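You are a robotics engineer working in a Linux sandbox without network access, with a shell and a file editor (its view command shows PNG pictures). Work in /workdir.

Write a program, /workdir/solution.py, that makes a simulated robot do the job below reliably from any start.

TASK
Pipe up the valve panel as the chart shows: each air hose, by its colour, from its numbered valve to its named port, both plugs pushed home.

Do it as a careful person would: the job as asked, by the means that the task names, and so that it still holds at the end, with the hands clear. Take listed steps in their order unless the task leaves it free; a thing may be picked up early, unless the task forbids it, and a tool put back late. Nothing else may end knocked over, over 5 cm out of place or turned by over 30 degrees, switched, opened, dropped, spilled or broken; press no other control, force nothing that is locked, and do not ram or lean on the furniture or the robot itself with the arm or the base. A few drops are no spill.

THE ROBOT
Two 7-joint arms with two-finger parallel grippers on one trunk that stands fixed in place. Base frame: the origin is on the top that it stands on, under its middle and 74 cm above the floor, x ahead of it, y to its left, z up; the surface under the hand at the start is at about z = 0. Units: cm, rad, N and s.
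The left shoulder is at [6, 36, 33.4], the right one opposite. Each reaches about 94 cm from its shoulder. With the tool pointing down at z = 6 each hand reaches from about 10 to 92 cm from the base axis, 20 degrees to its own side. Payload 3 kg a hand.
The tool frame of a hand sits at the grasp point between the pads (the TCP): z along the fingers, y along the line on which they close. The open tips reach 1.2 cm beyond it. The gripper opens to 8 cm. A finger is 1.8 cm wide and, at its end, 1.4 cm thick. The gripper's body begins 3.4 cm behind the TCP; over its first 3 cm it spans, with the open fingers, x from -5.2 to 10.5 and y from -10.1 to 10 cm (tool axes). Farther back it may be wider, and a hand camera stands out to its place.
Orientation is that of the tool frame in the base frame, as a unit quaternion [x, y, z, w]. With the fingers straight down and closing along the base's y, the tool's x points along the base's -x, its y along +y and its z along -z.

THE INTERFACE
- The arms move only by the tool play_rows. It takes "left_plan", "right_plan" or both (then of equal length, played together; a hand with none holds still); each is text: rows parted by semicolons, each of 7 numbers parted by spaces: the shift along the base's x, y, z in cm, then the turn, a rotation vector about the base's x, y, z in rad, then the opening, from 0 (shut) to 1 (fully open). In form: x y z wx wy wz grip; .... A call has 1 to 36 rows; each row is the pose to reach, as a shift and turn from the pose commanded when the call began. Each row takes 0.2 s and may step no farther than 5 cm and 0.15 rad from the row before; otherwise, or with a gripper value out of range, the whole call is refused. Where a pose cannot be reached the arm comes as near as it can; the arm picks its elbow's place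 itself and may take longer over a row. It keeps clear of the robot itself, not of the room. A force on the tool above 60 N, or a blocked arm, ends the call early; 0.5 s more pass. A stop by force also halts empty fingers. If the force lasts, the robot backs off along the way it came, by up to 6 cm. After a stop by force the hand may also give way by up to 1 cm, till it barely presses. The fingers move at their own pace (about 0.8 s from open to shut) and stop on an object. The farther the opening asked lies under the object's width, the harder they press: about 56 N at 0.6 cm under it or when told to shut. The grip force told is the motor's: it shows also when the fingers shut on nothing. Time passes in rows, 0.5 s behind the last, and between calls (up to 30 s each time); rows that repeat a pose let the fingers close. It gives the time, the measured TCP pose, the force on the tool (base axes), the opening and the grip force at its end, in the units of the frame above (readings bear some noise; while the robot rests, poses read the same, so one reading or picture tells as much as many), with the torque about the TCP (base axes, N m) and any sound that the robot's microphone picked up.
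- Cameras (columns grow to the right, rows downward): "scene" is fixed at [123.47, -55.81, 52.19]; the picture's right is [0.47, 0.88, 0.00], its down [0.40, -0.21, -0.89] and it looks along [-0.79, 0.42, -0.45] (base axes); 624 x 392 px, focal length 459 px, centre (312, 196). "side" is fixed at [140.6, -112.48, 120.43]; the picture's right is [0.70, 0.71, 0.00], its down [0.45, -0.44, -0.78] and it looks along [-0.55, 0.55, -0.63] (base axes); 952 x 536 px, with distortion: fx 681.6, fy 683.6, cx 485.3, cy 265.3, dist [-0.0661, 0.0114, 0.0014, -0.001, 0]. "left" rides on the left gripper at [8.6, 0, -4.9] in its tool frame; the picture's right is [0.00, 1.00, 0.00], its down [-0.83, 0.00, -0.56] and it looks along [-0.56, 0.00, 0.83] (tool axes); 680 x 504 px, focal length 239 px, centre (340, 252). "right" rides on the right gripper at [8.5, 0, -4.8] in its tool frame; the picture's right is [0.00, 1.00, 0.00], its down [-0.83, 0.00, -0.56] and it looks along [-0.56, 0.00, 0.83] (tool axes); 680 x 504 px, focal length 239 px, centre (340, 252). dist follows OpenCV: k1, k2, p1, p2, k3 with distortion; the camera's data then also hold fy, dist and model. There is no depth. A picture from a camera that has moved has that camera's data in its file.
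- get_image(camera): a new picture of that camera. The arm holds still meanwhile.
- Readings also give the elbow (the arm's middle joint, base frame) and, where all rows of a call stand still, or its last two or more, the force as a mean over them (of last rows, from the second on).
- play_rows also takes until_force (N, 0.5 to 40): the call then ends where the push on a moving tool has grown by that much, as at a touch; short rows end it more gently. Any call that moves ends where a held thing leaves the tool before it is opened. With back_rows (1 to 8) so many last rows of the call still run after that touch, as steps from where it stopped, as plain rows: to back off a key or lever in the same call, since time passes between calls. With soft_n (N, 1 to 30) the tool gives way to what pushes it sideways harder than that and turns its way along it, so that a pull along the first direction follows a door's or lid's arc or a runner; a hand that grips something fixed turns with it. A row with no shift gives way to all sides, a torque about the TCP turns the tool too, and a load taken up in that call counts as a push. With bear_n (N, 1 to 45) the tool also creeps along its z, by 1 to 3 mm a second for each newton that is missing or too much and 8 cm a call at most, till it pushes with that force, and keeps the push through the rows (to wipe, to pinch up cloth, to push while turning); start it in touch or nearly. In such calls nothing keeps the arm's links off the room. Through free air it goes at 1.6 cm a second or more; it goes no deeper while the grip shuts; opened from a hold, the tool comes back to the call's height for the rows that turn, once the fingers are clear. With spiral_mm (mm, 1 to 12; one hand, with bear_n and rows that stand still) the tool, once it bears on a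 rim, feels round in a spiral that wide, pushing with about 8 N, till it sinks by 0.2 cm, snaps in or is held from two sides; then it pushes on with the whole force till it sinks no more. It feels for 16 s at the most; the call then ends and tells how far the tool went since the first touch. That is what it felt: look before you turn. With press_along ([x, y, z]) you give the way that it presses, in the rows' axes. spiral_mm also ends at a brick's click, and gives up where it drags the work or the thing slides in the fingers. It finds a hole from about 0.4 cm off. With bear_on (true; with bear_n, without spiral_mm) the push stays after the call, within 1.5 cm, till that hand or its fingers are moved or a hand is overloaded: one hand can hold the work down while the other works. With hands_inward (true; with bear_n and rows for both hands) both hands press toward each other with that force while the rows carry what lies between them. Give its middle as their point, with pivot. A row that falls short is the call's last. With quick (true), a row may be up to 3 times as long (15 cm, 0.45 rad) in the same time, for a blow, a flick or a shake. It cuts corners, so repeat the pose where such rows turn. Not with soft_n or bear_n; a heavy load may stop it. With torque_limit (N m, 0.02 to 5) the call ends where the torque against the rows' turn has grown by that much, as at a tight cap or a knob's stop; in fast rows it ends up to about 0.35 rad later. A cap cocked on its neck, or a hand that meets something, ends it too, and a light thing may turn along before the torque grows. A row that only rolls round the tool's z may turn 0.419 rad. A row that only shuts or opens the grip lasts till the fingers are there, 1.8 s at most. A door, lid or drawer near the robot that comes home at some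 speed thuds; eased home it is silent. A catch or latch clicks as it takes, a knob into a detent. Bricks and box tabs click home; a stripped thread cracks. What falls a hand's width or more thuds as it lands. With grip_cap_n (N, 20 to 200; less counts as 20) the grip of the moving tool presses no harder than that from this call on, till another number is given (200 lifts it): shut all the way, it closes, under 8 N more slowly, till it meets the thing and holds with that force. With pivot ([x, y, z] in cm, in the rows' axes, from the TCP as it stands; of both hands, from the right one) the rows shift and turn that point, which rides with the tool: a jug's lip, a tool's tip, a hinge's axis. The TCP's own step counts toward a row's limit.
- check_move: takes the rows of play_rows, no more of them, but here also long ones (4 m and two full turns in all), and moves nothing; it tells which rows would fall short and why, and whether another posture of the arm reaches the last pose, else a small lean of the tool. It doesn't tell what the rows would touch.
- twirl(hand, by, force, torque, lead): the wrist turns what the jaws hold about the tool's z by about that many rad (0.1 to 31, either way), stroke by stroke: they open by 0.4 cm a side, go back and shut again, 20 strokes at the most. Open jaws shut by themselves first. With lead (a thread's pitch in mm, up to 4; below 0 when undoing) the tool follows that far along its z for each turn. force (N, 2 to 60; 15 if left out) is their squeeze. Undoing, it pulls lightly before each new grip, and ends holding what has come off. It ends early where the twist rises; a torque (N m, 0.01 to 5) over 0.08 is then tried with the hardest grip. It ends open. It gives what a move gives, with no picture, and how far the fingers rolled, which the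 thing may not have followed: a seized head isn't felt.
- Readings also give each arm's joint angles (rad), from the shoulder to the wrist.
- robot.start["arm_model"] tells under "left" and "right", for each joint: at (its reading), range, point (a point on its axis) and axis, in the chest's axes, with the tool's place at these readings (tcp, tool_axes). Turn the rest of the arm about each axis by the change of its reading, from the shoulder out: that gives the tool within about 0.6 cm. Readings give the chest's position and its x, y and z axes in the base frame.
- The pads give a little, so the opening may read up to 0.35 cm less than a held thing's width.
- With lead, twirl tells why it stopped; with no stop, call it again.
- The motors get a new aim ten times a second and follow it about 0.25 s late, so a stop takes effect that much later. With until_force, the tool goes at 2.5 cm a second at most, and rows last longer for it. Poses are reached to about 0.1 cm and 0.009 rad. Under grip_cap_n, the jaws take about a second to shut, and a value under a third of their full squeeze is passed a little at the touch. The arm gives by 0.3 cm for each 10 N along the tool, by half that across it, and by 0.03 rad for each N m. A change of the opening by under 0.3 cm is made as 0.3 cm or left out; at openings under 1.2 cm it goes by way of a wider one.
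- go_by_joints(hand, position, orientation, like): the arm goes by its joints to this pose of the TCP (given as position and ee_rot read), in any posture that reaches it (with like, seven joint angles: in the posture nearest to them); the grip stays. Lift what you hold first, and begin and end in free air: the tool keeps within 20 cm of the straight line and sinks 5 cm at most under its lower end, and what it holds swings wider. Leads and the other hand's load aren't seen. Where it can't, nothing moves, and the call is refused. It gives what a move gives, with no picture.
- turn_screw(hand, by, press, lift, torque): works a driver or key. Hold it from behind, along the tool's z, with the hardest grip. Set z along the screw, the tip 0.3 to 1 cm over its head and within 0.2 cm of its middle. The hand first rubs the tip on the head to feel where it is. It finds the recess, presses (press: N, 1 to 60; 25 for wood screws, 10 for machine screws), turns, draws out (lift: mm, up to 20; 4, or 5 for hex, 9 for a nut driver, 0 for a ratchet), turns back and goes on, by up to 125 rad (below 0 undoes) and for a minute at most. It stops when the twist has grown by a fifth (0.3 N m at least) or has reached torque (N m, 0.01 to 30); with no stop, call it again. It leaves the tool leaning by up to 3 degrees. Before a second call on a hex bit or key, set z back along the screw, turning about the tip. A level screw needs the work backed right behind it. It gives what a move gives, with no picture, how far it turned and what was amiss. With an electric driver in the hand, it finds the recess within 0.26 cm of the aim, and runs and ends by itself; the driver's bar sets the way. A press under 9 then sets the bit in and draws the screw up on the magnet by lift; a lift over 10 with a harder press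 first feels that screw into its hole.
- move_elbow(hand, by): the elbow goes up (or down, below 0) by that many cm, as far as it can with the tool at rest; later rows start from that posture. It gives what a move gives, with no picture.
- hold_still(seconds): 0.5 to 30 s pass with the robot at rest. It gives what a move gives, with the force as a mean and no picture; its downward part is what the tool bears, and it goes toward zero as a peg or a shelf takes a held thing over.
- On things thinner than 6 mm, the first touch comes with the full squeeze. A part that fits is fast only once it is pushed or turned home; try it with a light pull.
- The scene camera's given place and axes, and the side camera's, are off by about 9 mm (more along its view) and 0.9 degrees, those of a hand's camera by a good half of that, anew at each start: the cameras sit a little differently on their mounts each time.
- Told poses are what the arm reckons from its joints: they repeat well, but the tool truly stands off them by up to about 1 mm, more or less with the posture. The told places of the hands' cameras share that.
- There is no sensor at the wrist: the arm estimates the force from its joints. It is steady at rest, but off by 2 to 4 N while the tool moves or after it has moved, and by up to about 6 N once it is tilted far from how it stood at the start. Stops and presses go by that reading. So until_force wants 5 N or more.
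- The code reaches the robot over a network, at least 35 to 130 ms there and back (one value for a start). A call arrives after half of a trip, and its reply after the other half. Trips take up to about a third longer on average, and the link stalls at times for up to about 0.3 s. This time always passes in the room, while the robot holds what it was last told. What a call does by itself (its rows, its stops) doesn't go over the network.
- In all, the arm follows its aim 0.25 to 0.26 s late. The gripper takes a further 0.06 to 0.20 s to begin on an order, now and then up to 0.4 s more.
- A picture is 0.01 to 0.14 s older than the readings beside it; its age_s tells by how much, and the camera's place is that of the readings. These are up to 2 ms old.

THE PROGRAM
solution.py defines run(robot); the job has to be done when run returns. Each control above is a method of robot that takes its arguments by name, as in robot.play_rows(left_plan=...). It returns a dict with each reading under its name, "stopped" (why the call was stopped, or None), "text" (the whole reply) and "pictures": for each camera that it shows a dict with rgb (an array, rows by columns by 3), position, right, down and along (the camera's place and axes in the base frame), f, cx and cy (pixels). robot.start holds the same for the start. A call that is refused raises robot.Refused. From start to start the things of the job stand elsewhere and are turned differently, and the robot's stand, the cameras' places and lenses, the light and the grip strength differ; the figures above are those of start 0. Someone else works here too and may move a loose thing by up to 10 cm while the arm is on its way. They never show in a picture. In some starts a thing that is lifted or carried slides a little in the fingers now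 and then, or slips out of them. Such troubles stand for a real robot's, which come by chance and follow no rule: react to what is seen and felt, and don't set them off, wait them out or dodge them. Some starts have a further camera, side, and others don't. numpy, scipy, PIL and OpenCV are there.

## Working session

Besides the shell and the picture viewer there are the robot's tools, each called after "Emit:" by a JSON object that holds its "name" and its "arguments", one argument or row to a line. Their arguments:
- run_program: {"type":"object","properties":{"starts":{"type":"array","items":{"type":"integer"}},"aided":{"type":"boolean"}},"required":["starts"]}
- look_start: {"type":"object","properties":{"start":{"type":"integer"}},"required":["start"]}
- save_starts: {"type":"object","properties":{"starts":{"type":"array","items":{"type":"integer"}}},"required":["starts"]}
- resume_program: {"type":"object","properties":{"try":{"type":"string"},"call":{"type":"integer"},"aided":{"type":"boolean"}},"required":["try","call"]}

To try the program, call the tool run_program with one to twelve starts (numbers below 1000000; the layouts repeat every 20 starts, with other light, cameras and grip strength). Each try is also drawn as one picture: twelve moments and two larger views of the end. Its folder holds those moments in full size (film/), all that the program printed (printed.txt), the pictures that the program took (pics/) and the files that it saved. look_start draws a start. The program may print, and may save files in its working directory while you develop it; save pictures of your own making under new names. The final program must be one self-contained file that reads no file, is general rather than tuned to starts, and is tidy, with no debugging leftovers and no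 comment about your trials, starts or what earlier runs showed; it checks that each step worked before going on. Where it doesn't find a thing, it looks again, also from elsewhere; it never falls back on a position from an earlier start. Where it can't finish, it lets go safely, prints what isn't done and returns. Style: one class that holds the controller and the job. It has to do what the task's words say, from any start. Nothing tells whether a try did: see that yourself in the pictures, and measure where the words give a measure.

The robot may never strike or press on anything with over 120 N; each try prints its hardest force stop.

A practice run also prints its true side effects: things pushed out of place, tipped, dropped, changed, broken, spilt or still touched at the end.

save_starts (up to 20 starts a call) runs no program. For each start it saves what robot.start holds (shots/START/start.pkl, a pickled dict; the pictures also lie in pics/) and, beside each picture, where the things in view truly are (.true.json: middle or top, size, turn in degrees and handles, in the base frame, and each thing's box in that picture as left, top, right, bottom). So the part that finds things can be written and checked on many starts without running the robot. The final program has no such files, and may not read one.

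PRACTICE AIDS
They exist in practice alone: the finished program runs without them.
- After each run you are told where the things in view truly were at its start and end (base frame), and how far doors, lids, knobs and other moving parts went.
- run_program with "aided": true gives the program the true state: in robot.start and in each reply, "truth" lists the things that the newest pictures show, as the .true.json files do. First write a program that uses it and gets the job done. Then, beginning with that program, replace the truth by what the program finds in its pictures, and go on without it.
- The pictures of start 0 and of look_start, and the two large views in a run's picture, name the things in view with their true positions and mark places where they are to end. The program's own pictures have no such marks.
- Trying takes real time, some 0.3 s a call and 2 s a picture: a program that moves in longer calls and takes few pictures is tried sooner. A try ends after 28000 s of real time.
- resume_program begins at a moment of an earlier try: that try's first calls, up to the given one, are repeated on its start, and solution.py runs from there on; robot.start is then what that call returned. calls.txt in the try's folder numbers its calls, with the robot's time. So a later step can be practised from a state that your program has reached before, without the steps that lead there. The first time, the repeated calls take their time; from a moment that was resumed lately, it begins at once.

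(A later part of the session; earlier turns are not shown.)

```bash
cd /workdir && wc -l src/*.py && cat final.py && cat build.sh
```

```text
   66 src/0_head.py
   91 src/a_geom.py
  102 src/b_panel.py
  249 src/c_hoses.py
   67 src/c_tchart.py
  203 src/d_arm.py
  702 src/e_job.py
 1480 total
import glob,re
s=''.join(open(f).read() for f in sorted(glob.glob('/workdir/src/*.py')))
s=re.sub(r'^ *self\.note\(.*\n','',s,flags=re.M)
s=s.replace('''
    def note(self, *args, **more):
        pass
''','').replace(', picture=picture)',')')
s=re.sub(r'\n{4,}','\n\n\n',s).rstrip()+'\n'
compile(s,'s','exec'); open('/workdir/solution.py','w').write(s)
for k,l in enumerate(s.split('\n')):
    if len(l)>110: print(k+1,len(l),l.strip()[:60])
for n in set(re.findall(r'def (\w+)',s)+re.findall(r'^([A-Z_]+) =',s,re.M)):
    if len(re.findall(r'\b%s\b'%n,s))<2: print('unused',n)
#!/bin/bash
# build.sh [dev file]: concatenates src into solution.py, with a dev tail if given
cd /workdir; cat src/*.py > solution.py
if [ -n "$1" ]; then cat dev/log.py "$1" >> solution.py; fi
python3 -c "compile(open('solution.py').read(),'s','exec')"
```

```bash
cd /workdir && cat src/e_job.py
```

```text
# ---------------------------------------------------------------- the job


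class PanelPiper:
    """Drives the robot and pipes up the panel."""

    def __init__(self, robot):
        self.robot, self.reply = robot, robot.start
        self.arms = {hand: make_arm(robot.start["arm_model"][hand], robot.start["chest position"])
                     for hand in HANDS}
        self.opening = dict.fromkeys(HANDS, OPEN)
        self.mounts = dict.fromkeys(HANDS, np.zeros(6))
        self.frame = make_view(robot.start["pictures"]["left"], "left")
        self.socket_views, self.hands = [], []
        self.panel = self.chart = self.table = None
        self.ends, self.misses, self.setbacks = [], [], np.zeros(2 * ROWS)
        self.random = np.random.default_rng(0)

    # ------------------------------------------------------------ readings and motion

    def pose(self, hand):
        return (np.array(self.reply[f"{hand}_position"]),
                Rotation.from_quat(self.reply[f"{hand}_ee_rot"]).as_matrix())

    def posture(self, hand):
        return np.array(self.reply[f"{hand}_joint angles"])

    def force(self, hand):
        return np.array(self.reply[f"{hand}_contact_force"])

    def width(self, hand):
        return self.reply[f"{hand}_grip_width"]

    def play(self, hand, steps, **options):
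        """Plays rows of shifts and turns at the hand's present opening."""
        plan = "; ".join(" ".join(f"{value:.4f}" for value in [*step, self.opening[hand] / OPEN])
                         for step in steps)
        self.reply = self.robot.play_rows(**{f"{hand}_plan": plan}, **options)

    def move(self, hand, poses, shift=3.0, **options):
        """Takes the tool along straight legs; tells whether it got there without a stop."""
        steps = between([self.pose(hand), *poses], shift)
        while steps:
            (place, tool), rows, steps = self.pose(hand), steps[:36], steps[36:]
            self.play(hand, [np.r_[aim - place, turn_between(tool, axes)] for aim, axes in rows], **options)
            (place, tool), (aim, axes) = self.pose(hand), rows[-1]
            shortfall = np.linalg.norm(np.r_[aim - place, 10 * turn_between(tool, axes)])
            if self.reply["stopped"] or shortfall > 1.5:
                return False
        return True

    def clearance(self, hand, postures, beside=None, floor=0.0):
        """The least gap of each posture to the room, the table, the other arm and itself."""
        other = self.arms[OTHER[hand]]
        links, balls, tcp = arm_shape(self.arms[hand], postures)
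        their_links, their_balls, _ = arm_shape(other, PARKED if beside is None else beside)
        middles = np.concatenate([links[:, 4:], balls], 1)
        radii = np.r_[LINK_RADII[4:] + 1, HAND_BALLS[:, 3]]
        if floor:
            middles, radii = np.concatenate([middles, tcp[:, None]], 1), np.r_[radii, 4]
        gaps = np.min([room_distance(self.panel, middles),
                       middles[..., 2] - self.panel.table - floor,
                       rod_distance(middles, other.shoulder * [1, 1, 0], other.shoulder, 12),
                       balls_distance(middles, their_links, LINK_RADII + 2),
                       balls_distance(middles, their_balls[:, ::6], 7)], axis=0) - radii
        own = balls_distance(middles[:, 7:], links[:, :5], LINK_RADII[:5] + 1) - radii[7:]
        return np.minimum(gaps.min(1), own.min(1))

    def travel(self, hand, goal):
        """Takes an empty hand through free air to a posture; tells whether it got there."""
        arm, start, beside = self.arms[hand], self.posture(hand), self.posture(OTHER[hand])
        ends = np.minimum(self.clearance(hand, [start, goal], beside, 4.0), 3.0) - 0.3
        parts = np.linspace(0, 1, 41)
        wanted = np.interp(parts, [0, 0.08, 0.3, 0.7, 0.92, 1], np.repeat([ends[0], 2.7, ends[1]], 2))
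        for spread in np.linspace(0, 1.1, 400):
            via = (start + goal) / 2 + spread * (self.random.normal(size=7) * 0.7 + RAISE)
            via = np.clip(via, arm.low + 0.2, arm.high - 0.2)
            path = np.vstack([np.linspace(start, via, 21), np.linspace(via, goal, 21)[1:]])
            if joint_room(arm, via) > 0 and (self.clearance(hand, path, beside, 4.0) > wanted).all():
                break
        else:
            return False
        last = 0
        for k in range(1, len(path)):
            if k == 40 or k == 20 and spread or abs(path[k + 1] - path[last])[:6].max() > 0.9:
                if abs(self.posture(hand) - path[last]).max() > 0.6 \
                        or not self.swing(hand, path[last + 1:k + 1]):
                    return False
                last = k
        return True

    def swing(self, hand, path):
        """Follows postures by the joints as far as the robot agrees to, and the rest by rows."""
        points, _, tools = chain(self.arms[hand], path)
        poses, done = list(zip(points[:, 7], tools)), 0
        for k in range(len(path) - 1, 0, -3):
            with suppress(self.robot.Refused):
                self.reply = self.robot.go_by_joints(
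                    hand=hand, position=points[k, 7].tolist(), like=path[k].tolist(),
                    orientation=Rotation.from_matrix(tools[k]).as_quat().tolist())
                done = k + 1
                break
        return not (done and self.reply["stopped"]) and self.move(hand, poses[done:])

    def go(self, hand, goal):
        """Parks the other arm and travels; tells whether that worked."""
        self.hands.sort(key=lambda name: name != hand)
        for arm, posture, near in ((OTHER[hand], PARKED, 0.3), (hand, goal, 0.03)):
            if abs(self.posture(arm) - posture).max() > near \
                    and not any(self.travel(arm, posture) for _ in range(3)):
                return False
        return True

    def plan(self, hand, poses, starts=None):
        """The best posture from which the tool can follow these poses, and its cost; or None."""
        arm = self.arms[hand]
        room, gap, effort = (JOINT_ROOM, 0.1, 3) if starts is None else (0.01, -0.3, 6)
        if min(hand_gap(self.panel, *pose) for pose in poses) < 0.1:
            return None
        postures = starts = postures_for(arm, *poses[0]) if starts is None else starts
        rooms = np.full(len(starts), 0.5)
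        for place, tool in between(poses, 5.0, 0.25):
            if len(starts):
                postures, there = reach(arm, postures, place, tool, effort)
                rooms = np.minimum(rooms, joint_room(arm, postures))
                keep = there & (rooms > room) & (self.clearance(hand, postures) > gap)
                starts, postures, rooms = starts[keep], postures[keep], rooms[keep]
        if not len(starts):
            return None
        costs = (0.15 * np.linalg.norm(starts - self.posture(hand), axis=1) + 0.25 / rooms
                 + 0.5 * (hand != self.hands[0]))
        return Bag(hand=hand, posture=starts[costs.argmin()], cost=costs.min())

    def can_follow(self, hand, poses):
        """Whether the arm can follow these poses from the posture that it is in."""
        return self.plan(hand, [self.pose(hand), *poses], self.posture(hand)[None]) is not None

    def set_fingers(self, hand, opening, **options):
        """Opens or shuts the fingers and gives the width that they reach."""
        self.opening[hand] = opening
        self.play(hand, np.zeros((4, 6)), **options)
        return self.width(hand)

    def take_hold(self, hand, height):
        """Shuts fingers that stand this high over the table and gives their width.

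        Off the table they may stand on another hose, which a hard squeeze would wedge under them.
        So there they grip lightly and rise a little first.
        """
        if height < 0.25:
            return self.set_fingers(hand, 0)
        self.set_fingers(hand, 0, grip_cap_n=LIGHT_GRIP)
        self.move(hand, [raised(self.pose(hand), 0.8)], 0.3)
        return self.set_fingers(hand, 0, grip_cap_n=FULL_GRIP)

    def touch_down(self, hand, pose):
        """Lowers the fingers to a pose or till they touch; gives their height over the table."""
        if not self.move(hand, [raised(pose, 2)], until_force=14):
            return np.inf
        spare = pose[0][2] - fingers_drop(pose[1]) - self.panel.table
        self.move(hand, [raised(pose, -0.8 if spare < 0.3 else 0)], 0.15, until_force=7)
        place, tool = self.pose(hand)
        height = place[2] - fingers_drop(tool) - self.panel.table
        self.move(hand, [(np.r_[pose[0][:2], place[2] + (0.1 if height < 0.25 else -0.05)], pose[1])])
        return height

    def let_go(self, hand, opening=NARROW):
        """Opens the fingers, draws the hand up and shakes off a hose that came along."""
        if self.opening[hand] == 0:
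            self.set_fingers(hand, max(self.width(hand) + 0.9, opening))
        place, tool = self.pose(hand)
        free = (self.draw_up(hand, place + 3 * UP - 1.5 * tool[:, 2])
                and self.draw_up(hand, above(self.panel, place - 6 * tool[:, 2], 14)))
        for height in span(15, 30, 3):
            side = self.snagged_side(hand)
            if free and not side:
                return
            self.note("snag", side, free, hand=hand, shot=True)
            self.slip_aside(hand, side)
            free = self.draw_up(hand, above(self.panel, self.pose(hand)[0], height))

    def draw_up(self, hand, place):
        """Rises to a place and opens wide if there is room; tells whether nothing held it back."""
        if not self.move(hand, [(place, self.pose(hand)[1])], until_force=14) and self.reply["stopped"]:
            return False
        if self.opening[hand] < OPEN and fingers_gap(self.panel, *self.pose(hand), OPEN) > 0.2:
            self.set_fingers(hand, OPEN)
        return True

    def slip_aside(self, hand, side):
        """Dips, turns and sidesteps the hand, so that a hose slides off the finger on that side."""
        place, tool = self.pose(hand)
        for height in span(4, 24, 0.5):
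            step = 5 * side * tool[:, 1] + 7 * level(self.random.uniform(-np.pi, np.pi))
            aim = (above(self.panel, place + step, height), turn(self.random.uniform(-0.8, 0.8) * UP) @ tool)
            gap = min(fingers_gap(self.panel, *pose, self.width(hand))
                      for pose in between([(place, tool), aim]))
            if gap > 1 and self.can_follow(hand, [aim]):
                self.move(hand, [aim], until_force=14)
                return

    def snagged_side(self, hand):
        """The side (along the tool's y) of an open finger whose black pad a hose covers, or 0."""
        if self.width(hand) < OPEN - 0.1:
            return 0
        pads = find_pads([view for view in self.socket_views if view.camera == hand])
        colours = self.snap(hand).rgb[pads]
        columns = np.nonzero(pads)[1][(colours.max(1) > 130) | (np.ptp(colours, axis=1) > 45)]
        return np.sign(columns.mean() - self.frame.centre[0]) if len(columns) > 60 else 0

    # ------------------------------------------------------------ looking

    def snap(self, hand):
        return make_view(self.robot.get_image(camera=hand)["pictures"][hand], hand)

    def vantage(self, hand, eye, tool):
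        """The nearest free posture that puts the hand's camera at eye; or None."""
        postures = postures_for(self.arms[hand], eye - tool @ CAMERA_PLACE, tool)
        if len(postures):
            postures = postures[self.clearance(hand, postures, floor=4.0) > 1.5]
        return min(postures, key=lambda p: np.linalg.norm(p - self.posture(hand)), default=None)

    def view_from(self, eye, tool):
        """The view that a hand's camera would have from eye."""
        return Bag(**{**vars(self.frame), "place": eye, "axes": tool @ CAMERA_AXES})

    def look_at(self, points, eye):
        """A view from eye that takes in these points, by whichever hand gets there; or None."""
        tools = [tool_axes(self.panel.heading + swing, lean) for lean in (0.36, 0, -0.4, 0.7)
                 for swing in (0, 0.3, -0.3, np.pi, np.pi + 0.3, np.pi - 0.3)]
        tools = [tool for tool in tools
                 if in_frame(self.frame, project(self.view_from(eye, tool), points), 12).all()]
        for hand in list(self.hands):
            postures = [self.vantage(hand, eye, tool) for tool in tools]
            nearest = min((p for p in postures if p is not None), default=None,
                          key=lambda p: np.linalg.norm(p - self.posture(hand)))
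            if nearest is not None and self.go(hand, nearest):
                return remount(self.snap(hand), self.mounts[hand])
        return None

    def find_panel(self):
        """Finds the panel roughly from high above, then measures its sockets from near by."""
        for x, y in SEARCH_SPOTS:
            for hand in HANDS:
                place, tool = self.pose(hand)
                self.move(hand, [(np.r_[place[:2], 52], tool)], 4.0)
            spots = {"left": np.array([x, y, 56.0]), "right": np.array([x, -y, 56.0])}
            for hand in sorted(HANDS, key=lambda h: self.pose(h)[0][1] / spots[h][1]):
                self.move(hand, [(spots[hand], tool_axes(np.pi, 0.33))], 4.0)
            self.panel, self.socket_views = guess_panel([self.snap(hand) for hand in HANDS]), []
            if self.panel:
                for hand in HANDS:
                    self.calibrate(hand)
            if self.hands:
                return
        raise RuntimeError("the panel was not found")

    def calibrate(self, hand):
        """Views the sockets from all round, to fix the panel and this hand's camera."""
        stands = []
        for along, swing, lean in product((10, 22, 38, 50), np.arange(8) * np.pi / 4, (0.0, 0.65)):
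            eye = on_table(self.panel, along, 15, 23)
            tool = tool_axes(self.panel.heading + swing, lean)
            count = len(sockets_in_view(self.view_from(eye, tool), self.panel))
            if count >= 5:
                stands.append(Bag(eye=eye, tool=tool, worth=count, novelty=9.0))
        seen = 0
        while stands and seen < 6:
            stand = stands.pop(np.argmax([s.worth * s.novelty for s in stands]))
            posture = self.vantage(hand, stand.eye, stand.tool)
            if posture is None or not self.go(hand, posture):
                continue
            seen += self.sight_sockets(self.snap(hand), first=not seen)
            for s in stands:
                s.novelty = min(s.novelty, np.linalg.norm(turn_between(s.tool, stand.tool))
                                + np.linalg.norm(s.eye - stand.eye) / 40)
        if seen >= 3:
            self.hands.insert(0, hand)

    def sight_sockets(self, view, first):
        """Refits panel and cameras with the sockets in this view; tells whether there were any."""
        def sighting(view, slip=0.0):
            panel = make_panel(self.panel.fit + np.r_[slip * PITCH * self.panel.along, 0, 0, 0])
            return view, *find_rings(remount(view, self.mounts[view.camera]), panel, 1.7, 3.0)
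< truncated lines 285-437 >
...ntered and self.depth(hand, mouth) > 0.7:
                return self.push_from_behind(hand, mouth, tool, rest)
            self.note("failed", hand=hand, shot=True)
            self.move(hand, [(self.pose(hand)[0] - (self.depth(hand, mouth) + 1) * inward, tool)], 0.4)
            if askew:
                break
        return False

    def push_from_behind(self, hand, mouth, tool, rest):
        """Grips the hose behind a plug that is half in and pushes on the plug's back."""
        inward = self.panel.inward
        behind = np.r_[mouth[:2], self.panel.origin[2]] - 1.8 * inward
        self.set_fingers(hand, 2.5)
        self.note("opened", hand=hand)
        self.move(hand, [(mouth + 0.5 * inward, tool), (behind, tool)], 0.6)
        self.note("behind", hand=hand, shot=True)
        if self.set_fingers(hand, 0) > 0.2 and self.push_home(hand, mouth - inward, rest):
            return True
        self.note("failed", hand=hand, shot=True)
        self.move(hand, [(behind - 1.5 * inward, tool)], 0.4)
        return False

    def snapped(self):
        return any(line.startswith("heard") and "snap" in line for line in self.reply["text"].split("\n"))

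    def push_home(self, hand, mouth, rest):
        """Pushes and rocks the plug, giving way to side forces, till it snaps in; tells if it did."""
        inward, aside, given = self.panel.inward, np.zeros(3), np.zeros(6)
        parts = np.minimum(np.arange(1, 8) / 4, 1)[:, None]
        for push, pitch, yaw in PUSHES:
            rock = self.panel.axes @ [pitch, 0, yaw] - given[3:]
            step = np.r_[aside + np.cross(inward, rock) * (GRIP_BACK + PLUG_TIP - STEM / 3), rock]
            self.play(hand, parts * step, press_along=inward.tolist(), bear_n=push)
            given += step
            home, force = self.snapped(), self.force(hand) - rest
            self.note("push", f"{push}/{pitch}/{yaw}", force @ self.panel.axes, home, hand=hand)
            if home or self.width(hand) < 0.2 or self.depth(hand, mouth) > STEM:
                break
            aside = 0.03 * (force - (force @ inward) * inward)
        self.play(hand, parts * -given, press_along=inward.tolist(), bear_n=3)
        return home or self.snapped()

    # ------------------------------------------------------------ laying a plug free

    def missed(self, colour, place):
        """How often it has come to nothing to grip this hose at about this place."""
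        return sum(name == colour and np.linalg.norm(place - spot) < 2 for name, spot in self.misses)

    def holds(self, end, back):
        """Ways to take hold of a hose so far behind its plug, the most promising first."""
        place, heading, holds = end.plug.place - 0.4 * level(end.plug.heading), end.plug.heading, []
        if back:
            place, heading = end.line[back], bearing(end.line[back - 2] - end.line[back + 2])
        for skew in (0, 0.4, -0.4) + ((0.8, -0.8, 1.15, -1.15) if back else ()):
            stand = straddle(self.table, end.colour, place, heading + skew)
            for lean, ahead in product((0, 0.35, -0.35, 0.75, -0.75), (True, False)):
                pose = standing(self.panel, stand.place, tool_axes(heading + skew, lean, ahead))
                cost = 0.12 * back + abs(skew) + abs(lean) + stand.cost + 6 * self.missed(end.colour, place)
                if min(hand_gap(self.panel, *pose), fingers_gap(self.panel, *pose, stand.opening)) > 0.6:
                    holds.append(Bag(back=back, place=place, heading=heading, skew=skew, pose=pose,
                                     opening=stand.opening, cost=cost))
        return sorted(holds, key=lambda hold: hold.cost)

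    def awkwardness(self, colour, lines):
        """How badly the plug at the head of each line would lie for being picked up."""
        panel, places, ahead = self.panel, lines[:, 0], unit(lines[:, 0] - lines[:, 3])

        def around(lengthwise, crosswise):
            return np.array([places + a * ahead + b * np.cross(UP, ahead)
                             for a, b in product(lengthwise, crosswise)])

        gaps = room_distance(panel, around([-2], [0, -9, -5, 5, 9]) + 4 * UP)
        along, depth, _ = ((places - panel.origin) @ panel.axes).T
        cramped = np.min([np.linalg.norm((places - arm.shoulder)[:, :2], axis=1)
                          for arm in self.arms.values()], axis=0)
        crowds = [read_map(self.table, self.table.others[colour], around(*spans)).mean(0)
                  for spans in ((span(-3, 1.5, 0.75), span(-2.8, 2.8, 0.4)),
                                (span(-5, 3, 1), span(-4.5, 4.5, 0.5)))]
        return np.maximum([1.0 * (4.5 - gaps.min(0)), 0.7 * (10 - gaps[0]), 0.5 * (29 - cramped),
                           0.5 * (places[:, 0] - 72), 0.3 * (23 - places[:, 0]),
                           0.5 * (abs(places[:, 1]) - 55), 0.6 * (abs(along - 30) - 41),
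                           0.2 * (depth + 12), 16 * crowds[0], 10 * crowds[1]], 0).sum(0)

    def lay_downs(self, end, back):
        """A spread of steps and swings for a hose held so far back, the most promising first."""
        line, held = end.line, max(back, 1)
        far, way, swings = np.array(list(product((4, 7, 10, 14, 19, 25), np.arange(16) * np.pi / 8,
                                                 span(-1.5, 1.5, 0.5)))).T
        ahead = unit(line[held - 1] - line[held + 2])
        steps = np.outer(far * np.cos(way), ahead) + np.outer(far * np.sin(way), np.cross(UP, ahead))
        lines = dragged(line, held, steps, swings)
        pushed = [np.maximum((lines[:, tip] - line[tip]) @ unit(line[tip] - line[near]), 0)
                  for tip, near in ((0, 3), (-1, -4))]
        penned = ramp(room_distance(self.panel, lines[:, ::3]), 8, 4)
        outlying = abs((lines - on_table(self.panel, 30, 0)) @ self.panel.axes[:, :2]) - [48, 31]
        costs = (self.awkwardness(end.colour, lines) + 0.05 * far + 1.2 * abs(swings)
                 + 2 * ramp(back, 12, 30) * pushed[0] + 0.15 * pushed[1]
                 + 0.6 * np.cumprod(penned, 1).sum(1) + 0.25 * penned.sum(1) + outlying.max((1, 2), initial=0)
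                 + self.setbacks[end.socket] * self.random.random(len(far)))
        for other in self.ends:
            if other.colour != end.colour:
                costs += 1.5 * (np.linalg.norm(lines - other.plug.place, axis=-1).min(1) < 2.5)
        if end.anchor is None:
            costs += 0.5 * self.awkwardness(end.colour, lines[:, ::-1])
        else:
            leash = max(min(len(line), HOSE_LENGTH) - back - 9, np.linalg.norm(line[held] - end.anchor))
            costs[np.linalg.norm(lines[:, held] - end.anchor, axis=1) > leash] = np.inf
        options = []
        while len(options) < 12 and np.isfinite(costs.min()):
            best = costs.argmin()
            plugs = [Bag(place=way[0], heading=bearing(way[0] - way[3]), pitch=0.0)
                     for way in (0.8 * lines[best] + 0.2 * line, lines[best])]
            options.append(Bag(step=steps[best], swing=swings[best], cost=costs[best], plugs=plugs))
            costs[np.linalg.norm(steps - steps[best], axis=1) + 6 * abs(swings - swings[best]) < 7] = np.inf
        return options

    def plan_shift(self, end):
        """An arm, a hold and a step that lay this end's plug ready to be taken; or None."""
        choices, plans = [], []
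        for back in (0, 5, 7, 9, 12, 15, 19, 23, 28, 34, 41, 49, 57)[int(end.plug.doubt > 0.5):]:
            if back > len(end.line) - (6 if end.anchor is None else 16):
                break
            reachable = (hold for hold in self.holds(end, back)
                         if any(self.plan(hand, [hovering(hold.pose), hold.pose]) for hand in self.hands))
            holds = list(islice(reachable, 4))
            choices += [(holds, option) for option in self.lay_downs(end, back)] if holds else []
        for holds, option in sorted(choices, key=lambda choice: choice[0][0].cost + choice[1].cost):
            for hold in holds:
                plan = cheapest(self.plan(hand, shift_route(hold, option).poses) for hand in self.hands)
                if plan:
                    plan.hold, plan.option = hold, option
                    ready = all(self.plan_plugging(plug, end.socket) for plug in option.plugs)
                    plan.cost = hold.cost + option.cost + 8 * (not ready)
                    plans.append(plan)
                    break
            if len(plans) > 20 or plans and cheapest(plans).cost < holds[0].cost + option.cost + 1:
                break
        return cheapest(plans)

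    def shift(self, end, plan):
        """Takes a hose by its plug or farther along and lays it elsewhere; tells if it did."""
        hand, hold = plan.hand, plan.hold
        if not self.go(hand, plan.posture):
            return False
        table = self.close_look(hand, hold.place, 0.35 if hold.back else PLUG_RADIUS)
        place = centre_on_hose(table, end.colour, hold.place, hold.heading)
        self.note("close", None if place is None else place - hold.place, table=table, colour=end.colour)
        if place is None:
            return False
        stand = straddle(table, end.colour, place, hold.heading + hold.skew, min(hold.opening + 0.6, OPEN))
        hold.pose = standing(self.panel, stand.place, hold.pose[1])
        route = shift_route(hold, plan.option)
        self.note("stand", stand.opening, stand.cost)
        cramped = fingers_gap(self.panel, *hold.pose, stand.opening) < 0.1
        if cramped or not self.can_follow(hand, route.poses[1:]):
            self.note("cannot follow", why=(hand, route.poses[1:]))
            return False
        self.opening[hand] = stand.opening
        height = self.touch_down(hand, route.pick)
        held = height < 1.3 and 0.2 < self.grope(hand, height) < (1.6 if hold.back else 2.3)
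        self.note("touch", height, self.width(hand))
        if held and self.carry(hand, route.carry):
            self.touch_down(hand, route.lay_down)
            roomy = fingers_gap(self.panel, *self.pose(hand), OPEN) > 0.5
            self.let_go(hand, OPEN if roomy else 3.5)
            return True
        if held:
            self.take_back(hand, route)
        self.let_go(hand)
        return False

    def grope(self, hand, height):
        """Shuts the fingers, and again higher up as long as they find nothing; gives their width."""
        opening = self.opening[hand]
        self.take_hold(hand, height)
        for _ in range(2):
            if self.width(hand) > 0.2:
                break
            self.note("higher")
            self.set_fingers(hand, max(opening, NARROW))
            self.move(hand, [raised(self.pose(hand), 1.7)])
            self.set_fingers(hand, 0)
        return self.width(hand)

    # ------------------------------------------------------------ the whole

    def urgency(self, end):
        """Plugs in front of the sockets come first, before finished hoses hang over them."""
        along, depth, _ = (end.plug.place - self.panel.origin) @ self.panel.axes
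        distance = max(-depth, 0) + np.clip(2 * (abs(along - 30) - 32), 0, 22)
        stretch = np.linspace(end.line[:-1], end.line[1:], 4, endpoint=False)[:, :22]
        covered = read_map(self.table, self.table.others[end.colour], stretch) > 0.7
        return (distance + 14 * (end.anchor is not None and distance > 14) + min(covered.sum(), 8)
                + 4 * hemmed_in(self.table, end.plug) + 15 * (end.plug.doubt > 0.35)
                + 4 * self.setbacks[end.socket])

    def work_on(self, end):
        """Plugs an end in or lays it ready for that; tells whether there was a way to try."""
        setbacks = self.setbacks[end.socket]
        recognised = end.plug.doubt < 0.45 + 0.3 * min(setbacks, 1)
        direct = recognised and self.plan_plugging(end.plug, end.socket)
        detour = (not direct or self.missed(end.colour, end.plug.place)) and self.plan_shift(end)
        if detour and detour.cost > 20 + 12 * setbacks:
            detour = None
        self.note("WORK", end.colour, end.socket, ((end.plug.place - self.panel.origin) @ self.panel.axes)[:2], wrap(end.plug.heading - self.panel.heading), end.plug.doubt, len(end.line), not (direct and detour), direct and (direct.hand, direct.grip, direct.cost), end=end)
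        if detour:
            self.note("shift", (detour.hand, detour.hold.back, detour.hold.skew, detour.hold.pose[1][2, 0], detour.cost, (detour.option.step @ self.panel.axes)[:2], detour.option.swing))
            done, place = self.shift(end, detour), detour.hold.place
        else:
            done, place = direct and self.plug_in(end, direct), end.plug.place
        self.setbacks[end.socket] += 0.25 if done else 1
        if not done and (direct or detour):
            self.misses.append((end.colour, place))
        return bool(direct or detour)

    def inspect(self):
        """Looks along the sockets and takes those that show empty off the seated ones."""
        for sockets in np.split(np.arange(2 * ROWS), 2):
            along = (self.panel.sockets[sockets].mean(0) - self.panel.origin) @ self.panel.along
            view = self.look_at(self.panel.sockets[sockets], on_table(self.panel, along, 15, 25))
            if view:
                self.panel.seated -= set(find_rings(view, self.panel, 0.8, 0.8)[0]) & set(sockets)
            self.note("INSPECT", bool(view), len(self.panel.seated))

    def pipe_up(self):
        """Works on one loose end after another till all plugs have snapped in and still sit."""
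        self.find_panel()
        self.study_chart()
        spot = 0
        for _ in range(ROUNDS):
            self.ends = sorted(self.survey(SURVEY_SPOTS[spot % len(SURVEY_SPOTS)]), key=self.urgency)
            spot = 0 if any(self.work_on(end) for end in self.ends) else spot + 1
            if len(self.panel.seated) == 2 * ROWS:
                self.inspect()
            if len(self.panel.seated) == 2 * ROWS:
                return
            if spot > 2 * len(SURVEY_SPOTS):
                break
        raise RuntimeError("found no way to finish")

    def unfinished(self):
        """Names the plugs that are not home."""
        if not self.chart:
            return "all hoses"
        return ", ".join(f"the {colour} hose at its {side}" for colour, sockets in self.chart.items()
                         for side, socket in zip(("valve", "port"), sockets)
                         if socket not in self.panel.seated)

    def do_job(self):
        """Does the job, or else lets go and tells what is left."""
        try:
            self.pipe_up()
        except (RuntimeError, self.robot.Refused) as trouble:
            for hand in HANDS:
                if self.opening[hand] == 0:
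                    with suppress(self.robot.Refused):
                        self.let_go(hand)
            print(f"Not plugged in: {self.unfinished()} ({trouble}).")

    def note(self, *args, **more):
        pass



def run(robot):
    PanelPiper(robot).do_job()
```

```bash
cd /workdir && sed -n 283,442p src/e_job.py
```

```text
            panel = make_panel(self.panel.fit + np.r_[slip * PITCH * self.panel.along, 0, 0, 0])
            return view, *find_rings(remount(view, self.mounts[view.camera]), panel, 1.7, 3.0)

        newest = max((sighting(view, slip) for slip in ((0, -0.5, 0.5, -1, 1) if first else (0,))),
                     key=lambda found: len(found[1]))
        if len(newest[1]) < 3:
            return False
        sightings = [found for found in map(sighting, self.socket_views) if found[1]]
        self.panel, self.mounts = adjust(self.panel, self.mounts, [*sightings, newest])
        self.socket_views.append(view)
        return True

    def study_chart(self):
        """Reads the chart and the ports' labels, if need be from elsewhere and with the other hand."""
        labels = np.array([label_plane(self.panel, socket) for socket in self.panel.sockets[ROWS:]])
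        for along, out, up in ((0, 0, 0), (2, -1, -3), (-8, 3, 4), (8, 2, 2), (-16, 6, 9), (0, 10, 14)):
            sheet = self.look_at(chart_plane(self.panel)[::50, 80:-79:40],
                                 on_table(self.panel, 31 + along, 4 + out, 36 + up))
            ports = self.look_at(labels[:, ::23, ::41],
                                 on_table(self.panel, 44 + along, 15 + out, 22 + up))
            self.chart = sheet and ports and read_chart(sheet, ports, self.panel)
            if self.chart:
                return
            self.hands.reverse()
        raise RuntimeError("the chart could not be read")

    def survey(self, spot):
        """Looks over the table from a spot and lists the hoses' loose ends."""
        along, out, height = spot
        corners = [on_table(self.panel, along + side * height, out + edge * height)
                   for side in (-1, 1) for edge in (-0.48, 0.45)]
        view = self.look_at(corners, on_table(self.panel, *spot))
        if view is None:
            return []
        self.table = map_table(view, self.panel, on_table(self.panel, 30, 22, 0.6), (130, 64), 0.15)
        return [end for colour in self.chart for end in self.loose_ends(colour)]

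    def loose_ends(self, colour):
        """This hose's unplugged ends, each with its socket and the hose's line from it on."""
        wanted = [socket for socket in self.chart[colour] if socket not in self.panel.seated]
        line = find_hose(self.table, colour) if wanted else []
        if len(line) < 12:
            return []
        anchor = None
        if len(wanted) == 2:
            lines = sorted([line, line[::-1]], key=lambda way: way[0] @ self.panel.along)
        else:
            anchor = self.panel.sockets[sum(self.chart[colour]) - wanted[0]] - 2 * self.panel.inward
            nearest = np.linalg.norm(line - anchor, axis=1).argmin()
            lines = [line if 2 * nearest > len(line) else line[::-1]]
        return [Bag(colour=colour, socket=socket, line=way, anchor=anchor,
                    plug=fit_plug(self.table, colour, way[0], bearing(way[0] - way[3])))
                for socket, way in zip(wanted, lines)]

    def close_look(self, hand, place, height):
        """A fine map of what lies at this height round a place."""
        view = remount(self.snap(hand), self.mounts[hand])
        middle = above(self.panel, place, height)
        return map_table(view, self.panel, middle, (26, 26), 0.08, self.table.palette)

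    def locate(self, hand, plug):
        """The plug under the hovering hand, from two looks side by side; None if it isn't there."""
        self.opening[hand] = NARROW
        table = self.close_look(hand, plug.place, PLUG_RADIUS)
        plug = fit_plug(table, plug.colour, plug.place, plug.heading)
        self.note("close", plug.doubt, hemmed_in(table, plug), plug=plug, table=table)
        if plug.doubt > 0.3:
            return None
        place, tool = self.pose(hand)
        for aside in sorted((place + 6 * tool[:, 1], place - 6 * tool[:, 1]),
                            key=lambda spot: -hand_gap(self.panel, spot, tool)):
            if self.can_follow(hand, [(aside, tool)]) and self.move(hand, [(aside, tool)]):
                table = self.close_look(hand, plug.place, PLUG_RADIUS)
                self.move(hand, [(place, tool)])
                again = fit_plug(table, plug.colour, plug.place, plug.heading)
                self.note("stereo", again.doubt, in_depth(plug, again).place[2] - plug.place[2], in_depth(plug, again).pitch, plug=in_depth(plug, again), table=table)
                return in_depth(plug, again)
        return plug

    # ------------------------------------------------------------ plugging in

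    def plan_plugging(self, plug, socket):
        """The best arm, grip and posture to take this plug straight to its socket; or None."""
        best = None
        for (rank, grip), hand in product(enumerate(PLUG_GRIPS), self.hands):
            if best and best.cost < 0.5 * rank + 0.8:
                break
            plan = self.plan(hand, plug_route(self.panel, plug, socket, grip).poses)
            if plan:
                plan.grip, plan.cost = grip, plan.cost + 0.5 * rank
                best = cheapest([best, plan])
        return best

    def plug_in(self, end, plan):
        """Goes to a plug, has a close look and takes it to its socket; tells whether it sits."""
        plug = end.plug
        for _ in range(2):
            plug = plan and self.go(plan.hand, plan.posture) and self.locate(plan.hand, plug)
            if not plug:
                break
            if self.can_follow(plan.hand, plug_route(self.panel, plug, end.socket, plan.grip).poses[1:]):
                seated = self.seat(plan.hand, plug, end.socket, plan.grip)
                self.let_go(plan.hand)
                return seated
            self.note("cannot follow", why=(plan.hand, plug_route(self.panel, plug, end.socket, plan.grip).poses[1:]))
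            plan = self.plan_plugging(plug, end.socket)
        return False

    def seat(self, hand, plug, socket, grip):
        """Picks up the plug under the hand and pushes it home, or else lays it back."""
        height = self.touch_down(hand, plug_route(self.panel, plug, socket, grip).pick)
        pick = self.pose(hand)
        held = height < plug.place[2] - self.panel.table + 0.3 and 1.3 < self.take_hold(hand, height) < 1.7
        self.note("touch", height, self.width(hand), hand=hand)
        if not held:
            return False
        plug.place[2] = max(plug.place[2] + height * (height < 0.25), self.panel.table + height + 0.25)
        route = plug_route(self.panel, plug, socket, grip, pick)
        if self.carry(hand, route.carry) and self.insert(hand, *route.mouth):
            self.panel.seated.add(socket)
            self.note("seated")
            return True
        self.take_back(hand, route)
        return False

    def take_back(self, hand, route):
        """Lays what the hand still holds back the way it came."""
        place = self.pose(hand)[0]
        leg = np.argmin([rod_distance(place, start[0], end[0], 0)
                         for start, end in zip(route.carry, route.carry[1:])])
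        if self.width(hand) > 0.2 and self.carry(hand, route.carry[leg::-1]):
            self.touch_down(hand, route.pick)

    def carry(self, hand, poses):
        """Carries a hose, feeling for it to go taut; tells whether it arrived in the grip."""
        return self.move(hand, poses, 2.0, until_force=18) and self.width(hand) > 0.2

    def depth(self, hand, mouth):
        """How far the TCP has gone in past its place with the plug at the socket's mouth."""
        return (self.pose(hand)[0] - mouth) @ self.panel.inward

    def insert(self, hand, mouth, tool):
        """Feels the plug into its socket and pushes it home; tells whether it sits."""
        inward = self.panel.inward
        for lift in (0, -0.45, 0.45):
            if not self.move(hand, [(mouth + lift * UP - 0.6 * inward, tool)], 0.5) or self.width(hand) < 1.2:
                break
            rest = self.force(hand)
            self.play(hand, np.zeros((5, 6)), press_along=inward.tolist(), bear_n=12, spiral_mm=5)
            self.note("felt", lift, (self.pose(hand)[0] - mouth) @ self.panel.axes, hand=hand)
            felt = self.depth(hand, mouth)
            entered, askew = 0.3 < felt < STEM + 0.2, felt >= STEM + 0.2
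            if self.snapped() or entered and self.push_home(hand, mouth, rest):
                return True
            if entered and self.depth(hand, mouth) > 0.7:
                return self.push_from_behind(hand, mouth, tool, rest)
            self.note("failed", hand=hand, shot=True)
            self.move(hand, [(self.pose(hand)[0] - (self.depth(hand, mouth) + 1) * inward, tool)], 0.4)
            if askew:
                break
```

```bash
cd /workdir && cat src/0_head.py && ls runs | grep ^022 && cat tmp/s.py && cat dev/log.py dev/full.py
```

```text
"""Pipes up the valve panel as its chart shows.

The hand cameras find the panel, measure its sockets and read the chart. Then, round by round, the
robot traces the hoses on the table and takes one loose plug to its socket, where it pushes till the
plug snaps in. A plug that is out of reach or hemmed in is laid free first.

Lengths are in cm, angles in rad and forces in N. A pose is a place with the tool's axes.
"""
from contextlib import suppress
from itertools import islice, product
from types import SimpleNamespace as Bag

import cv2
import numpy as np
from scipy.ndimage import map_coordinates
from scipy.optimize import least_squares, linear_sum_assignment
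from scipy.spatial.transform import Rotation

UP = np.array([0.0, 0.0, 1.0])

# The robot.
HANDS = ("left", "right")
OTHER = {"left": "right", "right": "left"}
PARKED = np.array([-1.1, -0.6, 0, 2.1, 0, 1.4, -0.8])
RAISE = np.array([0, -0.5, 0, -0.3, 0, 0, 0])
JOINT_ROOM = 0.08
FINGER = 1.4
OPEN = 8.0
NARROW = 2.3
LIGHT_GRIP = 20
FULL_GRIP = 200
CAMERA_PLACE = np.array([8.7, 0.0, -4.9])
CAMERA_AXES = np.array([[0, -0.827, -0.562], [1, 0, 0], [0, -0.562, 0.827]])

# The make of the panel. Its place, pitch and height are measured at every start.
ROWS = 7
PITCH = 4.2
FIRST_PORT = 34.2
SOCKET_HEIGHT = 4.0
VALVE_TOP = 9.9
PORT_TOP = 8.2

# The make of the hoses, between and about the middles of their plugs.
HOSE_LENGTH = 63
PLUG_RADIUS = 0.72
PLUG_TIP = 2.2
STEM = 1.5

# How a plug is held: the TCP's place behind its middle; the fingers' lean, the camera ahead of the
# plug or behind it, and the hand's roll about the plug at the socket.
GRIP_BACK = 1.0
PLUG_GRIPS = [(lean, ahead, roll) for roll in (0, 0.22, -0.22)
              for lean, ahead in ((0.32, True), (0.5, True), (0.38, False), (0.22, False), (0.7, True))]

# How a plug is worked home: the push (N), and how far its nose is turned up and aside.
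PUSHES = ((20, 0.02, 0), (28, 0.03, 0), (35, 0.03, 0), (35, 0.12, 0), (35, -0.05, 0), (35, 0.2, 0),
          (39, 0.04, 0.05), (39, 0.04, -0.05), (44, 0, 0), (44, 0.1, 0), (44, -0.1, 0))

# Where the hands stand to look for the panel: ahead, and to either side.
SEARCH_SPOTS = ((54, 20), (62, 38), (40, 30))

# Where the camera stands to look over the table: along the panel, out from it, up.
SURVEY_SPOTS = ((30, 20, 42), (30, 25, 50), (14, 16, 40), (46, 16, 40))
ROUNDS = 120


022_start113
022_start206
022_start207
022_start208
022_start210
022_start212
022_start214
022_start215
022_start216
022_start217
022_start218
022_start219
import sys,re
def f1(s): return re.sub(r'(-?\d+\.\d)\d*',r'\1',s)
for f in sys.argv[1:]:
    print('==',f); cur=''
    for l in open(f'/workdir/runs/{f}/log.txt'):
        if 'REFUSED' in l: cur+='R'
        if l[0]!='#':
            if 'stopped' in l and 'as much as' not in l and 'sank' not in l: cur+=' !%s:'%l.split()[0]+l[l.index('stopped'):].split(':',1)[-1][:45]
            continue
        w=re.sub(r'[\[\]()]',' ',l).split()[1:]; k=w[1]; x=w[2:]
        tilt=' T'+w[w.index('tilt')+1] if 'tilt' in w and abs(float(w[w.index('tilt')+1])-90)>4 else ''
        if k=='WORK':
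            print(cur) if cur else 0
            cur='%s %s %s%s (%.0f,%.0f,%.1f)'%(w[0],x[-1],x[0][:3],x[1],float(x[2]),-float(x[3]),float(x[4]))+(' d'+x[5] if float(x[5])>.15 else '')+(' L'+x[6] if abs(int(x[6])-66)>4 else '')+('' if x[7]=='True' else ' blk')+(' %s%s'%(x[8][0],x[9][1:]+('' if x[11]=='0' else 'R')) if len(x)>10 else '')
        elif k=='shift': cur+=' S:'+('none' if x[0]=='None' else '%s b%s k%s l%s c%.0f (%.0f,%.0f,%s)'%(x[0][0],x[1],f1(x[2]),f1(x[3]),float(x[4]),float(x[5]),-float(x[6]),f1(x[7])))
        elif k=='close': cur+=' closeNone' if x[0]=='None' else ' D'+x[0] if x[1] in('True','False') and float(x[0])>.15 else ''
        elif k=='stereo': cur+=' z%s p%s'%(x[1],x[2])+tilt if float(x[1])>.25 else ''
        elif k=='touch': cur+=(' h'+f1(x[0]) if abs(float(x[0]))>.15 else '')+' w'+f1(x[1])
        elif k=='carried': cur+=('' if x[0]=='True' else ' LOST/STOP@'+w[0]+' w'+x[1])+(tilt if ' S:' not in cur else '')
        elif k=='felt': cur+=' f'+f1(x[2])
        elif k=='push': cur+=' P'+x[0] if x[4]=='True' else ''
        elif k=='failed': cur+=' x@'+w[0]
        elif k=='stand': cur+=' o%s/%.0f'%(f1(x[0]),float(x[1]))
        elif k=='opened': pass
        elif k=='behind': cur+=' BEHIND'
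        elif k=='seated': cur+=' OK'
        else: cur+=' '+' '.join(w[1:5])
    print(cur)

import pickle, time, traceback
np.set_printoptions(precision=2, suppress=True, linewidth=200)
class Spy:
    """dev: logs calls to log.txt and keeps pictures"""
    def __init__(s, robot):
        s.r=robot; s.start=robot.start; s.Refused=robot.Refused; s.lines=[]; s.n=0; s.t=0; s.pics=[]; s.job=None; s.truth=robot.start.get('truth')
    def log(s,*a): s.lines.append(' '.join(str(x) for x in a))
    def __getattr__(s,name):
        def call(**kw):
            s.n+=1
            if s.t>CAP and name=='get_image': raise TimeoutError
            h=kw.get('hand') or kw.get('camera') or ('left' if 'left_plan' in kw else 'right')
            opts={k:v for k,v in kw.items() if k not in('left_plan','right_plan','hand','orientation','position','like','press_along')}
            try: r=getattr(s.r,name)(**kw)
            except s.Refused as e:
                s.log(s.n,name,h,'REFUSED',str(e)[:300],np.array(kw.get('like',0))); raise
            s.truth=r.get('truth',s.truth)
            if name=='get_image':
                p=dict(r['pictures'][h]); p['cam']=h; p['n']=s.n; p['truth']=s.truth; p['tag']=traceback.extract_stack()[-3].name+'/'+traceback.extract_stack()[-4].name
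                p['rgb']=cv2.imencode('.png',p['rgb'])[1]; s.pics.append(p); s.log(s.n,'pic',len(s.pics)-1,h,p['tag'])
            elif h+'_position' in r:
                q=np.array(r[h+'_joint angles']); s.t=r['t']
                heard=[l for l in r['text'].split('\n') if l.startswith('heard')]
                s.log(s.n,r['t'],name[:4],h[0],r[h+'_position'],'F',r[h+'_contact_force'],'w',r[h+'_grip_width'],'q',q,('dq %.2f'%abs(q-kw['like']).max()) if 'like' in kw else '',opts or '',heard or '',(r['stopped'] or '')[:150])
            return r
        return call
    def save(s):
        open('log.txt','w').write('\n'.join(s.lines)+'\n')
        j=s.job
        state={k:v for k,v in vars(j).items() if k not in('robot','reply','sightings')}
        pickle.dump(dict(pics=s.pics,state=state),open('data.pkl','wb'))
def fmt(x):
    if isinstance(x,(float,np.floating)): return '%.2f'%x
    if isinstance(x,(tuple,list)): return '('+' '.join(fmt(y) for y in x)+')'
    return str(x)
def _note(self,*a,**k):
    spy=self.robot; out=[fmt(x) for x in a]
    if 'colour' in k: spy.colour=k['colour']
    if 'plug' in k: spy.colour=k['plug'].colour
    tr=[x for x in (spy.truth or []) if x['name']==str(vars(spy).get('colour'))+' hose plug']
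    if 'hand' in k and tr:
        p,R=self.pose(k['hand']); x=min(tr,key=lambda x:np.linalg.norm(x['centre']-p)); h=bearing(R[:,2]); d=x['centre']-p
        out+=['inhand',fmt((d@level(h),d@level(h+np.pi/2),d[2])),'tilt',str(x.get('tilt'))]
    if 'plug' in k and tr:
        p=k['plug']; x=min(tr,key=lambda x:np.linalg.norm(x['centre']-p.place)); d=p.place-x['centre']; out+=['err',fmt((d@level(p.heading),d@level(p.heading+np.pi/2),d[2])),'tilt',str(x.get('tilt'))]
    if 'end' in k or 'table' in k:
        T=k.get('table') or self.table; im=T.picture.copy(); px=lambda p:np.round((np.asarray(p)-T.corner)@T.axes).astype(np.int32)
        p=k['end'].plug if 'end' in k else k.get('plug')
        if 'end' in k: cv2.polylines(im,[px(k['end'].line)],False,(255,0,255))
        if p: cv2.polylines(im,[px(patch(p.place,p.heading,np.array([-2.2,2.2]),np.array([-1.2,1.2])).reshape(4,3)[[0,1,3,2]])],True,(0,255,255))
        cv2.imwrite('%s_%03d.jpg'%('s' if 'end' in k else 'c',spy.n),im[...,::-1])
    if 'why' in k:
        h,poses=k['why']; poses=[self.pose(h),*poses]; g=[hand_gap(self.panel,*p) for p in poses]; w='gap%d'%np.argmin(g) if min(g)<.1 else 'fingers'; q=self.posture(h)[None]; S=between(poses,5.,.25)
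        for n,p in enumerate(S if min(g)>=.1 else []):
            q,there=reach(self.arms[h],q,*p,6); r=joint_room(self.arms[h],q)[0]; c=self.clearance(h,q)[0]
            if not(there[0] and r>.01 and c>-.3): w='%d/%d:%s'%(n,len(S),'ik' if not there[0] else 'joint' if r<=.01 else 'clear%.1f'%c); break
        out.append(w)
    if k.get('shot'):
        for cam in (k['hand'],'side' if 'side' in spy.start['pictures'] else 'scene'):
            spy.n+=1; cv2.imwrite('%s_%03d.jpg'%('h' if cam==k['hand'] else 'o',spy.n),spy.r.get_image(camera=cam)['pictures'][cam]['rgb'][...,::-1])
    if a[0]=='WORK': out.append('t%d'%spy.t)
    spy.log('#' if a[0].isupper() else '#   ',spy.n,*out)
PanelPiper.note=_note

_carry=PanelPiper.carry
def _c(self,hand,poses):
    a=_carry(self,hand,poses); self.note("carried",a,self.width(hand),hand=hand,shot=not a); return a
PanelPiper.carry=_c
wrap=lambda a:(a+np.pi)%(2*np.pi)-np.pi
CAP=3200
def run(robot):
    spy=Spy(robot); j=spy.job=PanelPiper(spy); t=time.process_time()
    try:
        j.do_job()
    except TimeoutError: pass
    finally:
        print('seated',len(j.panel.seated),'rounds',sum('WORK' in l for l in spy.lines),'cpu',round(time.process_time()-t)); spy.save()
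```

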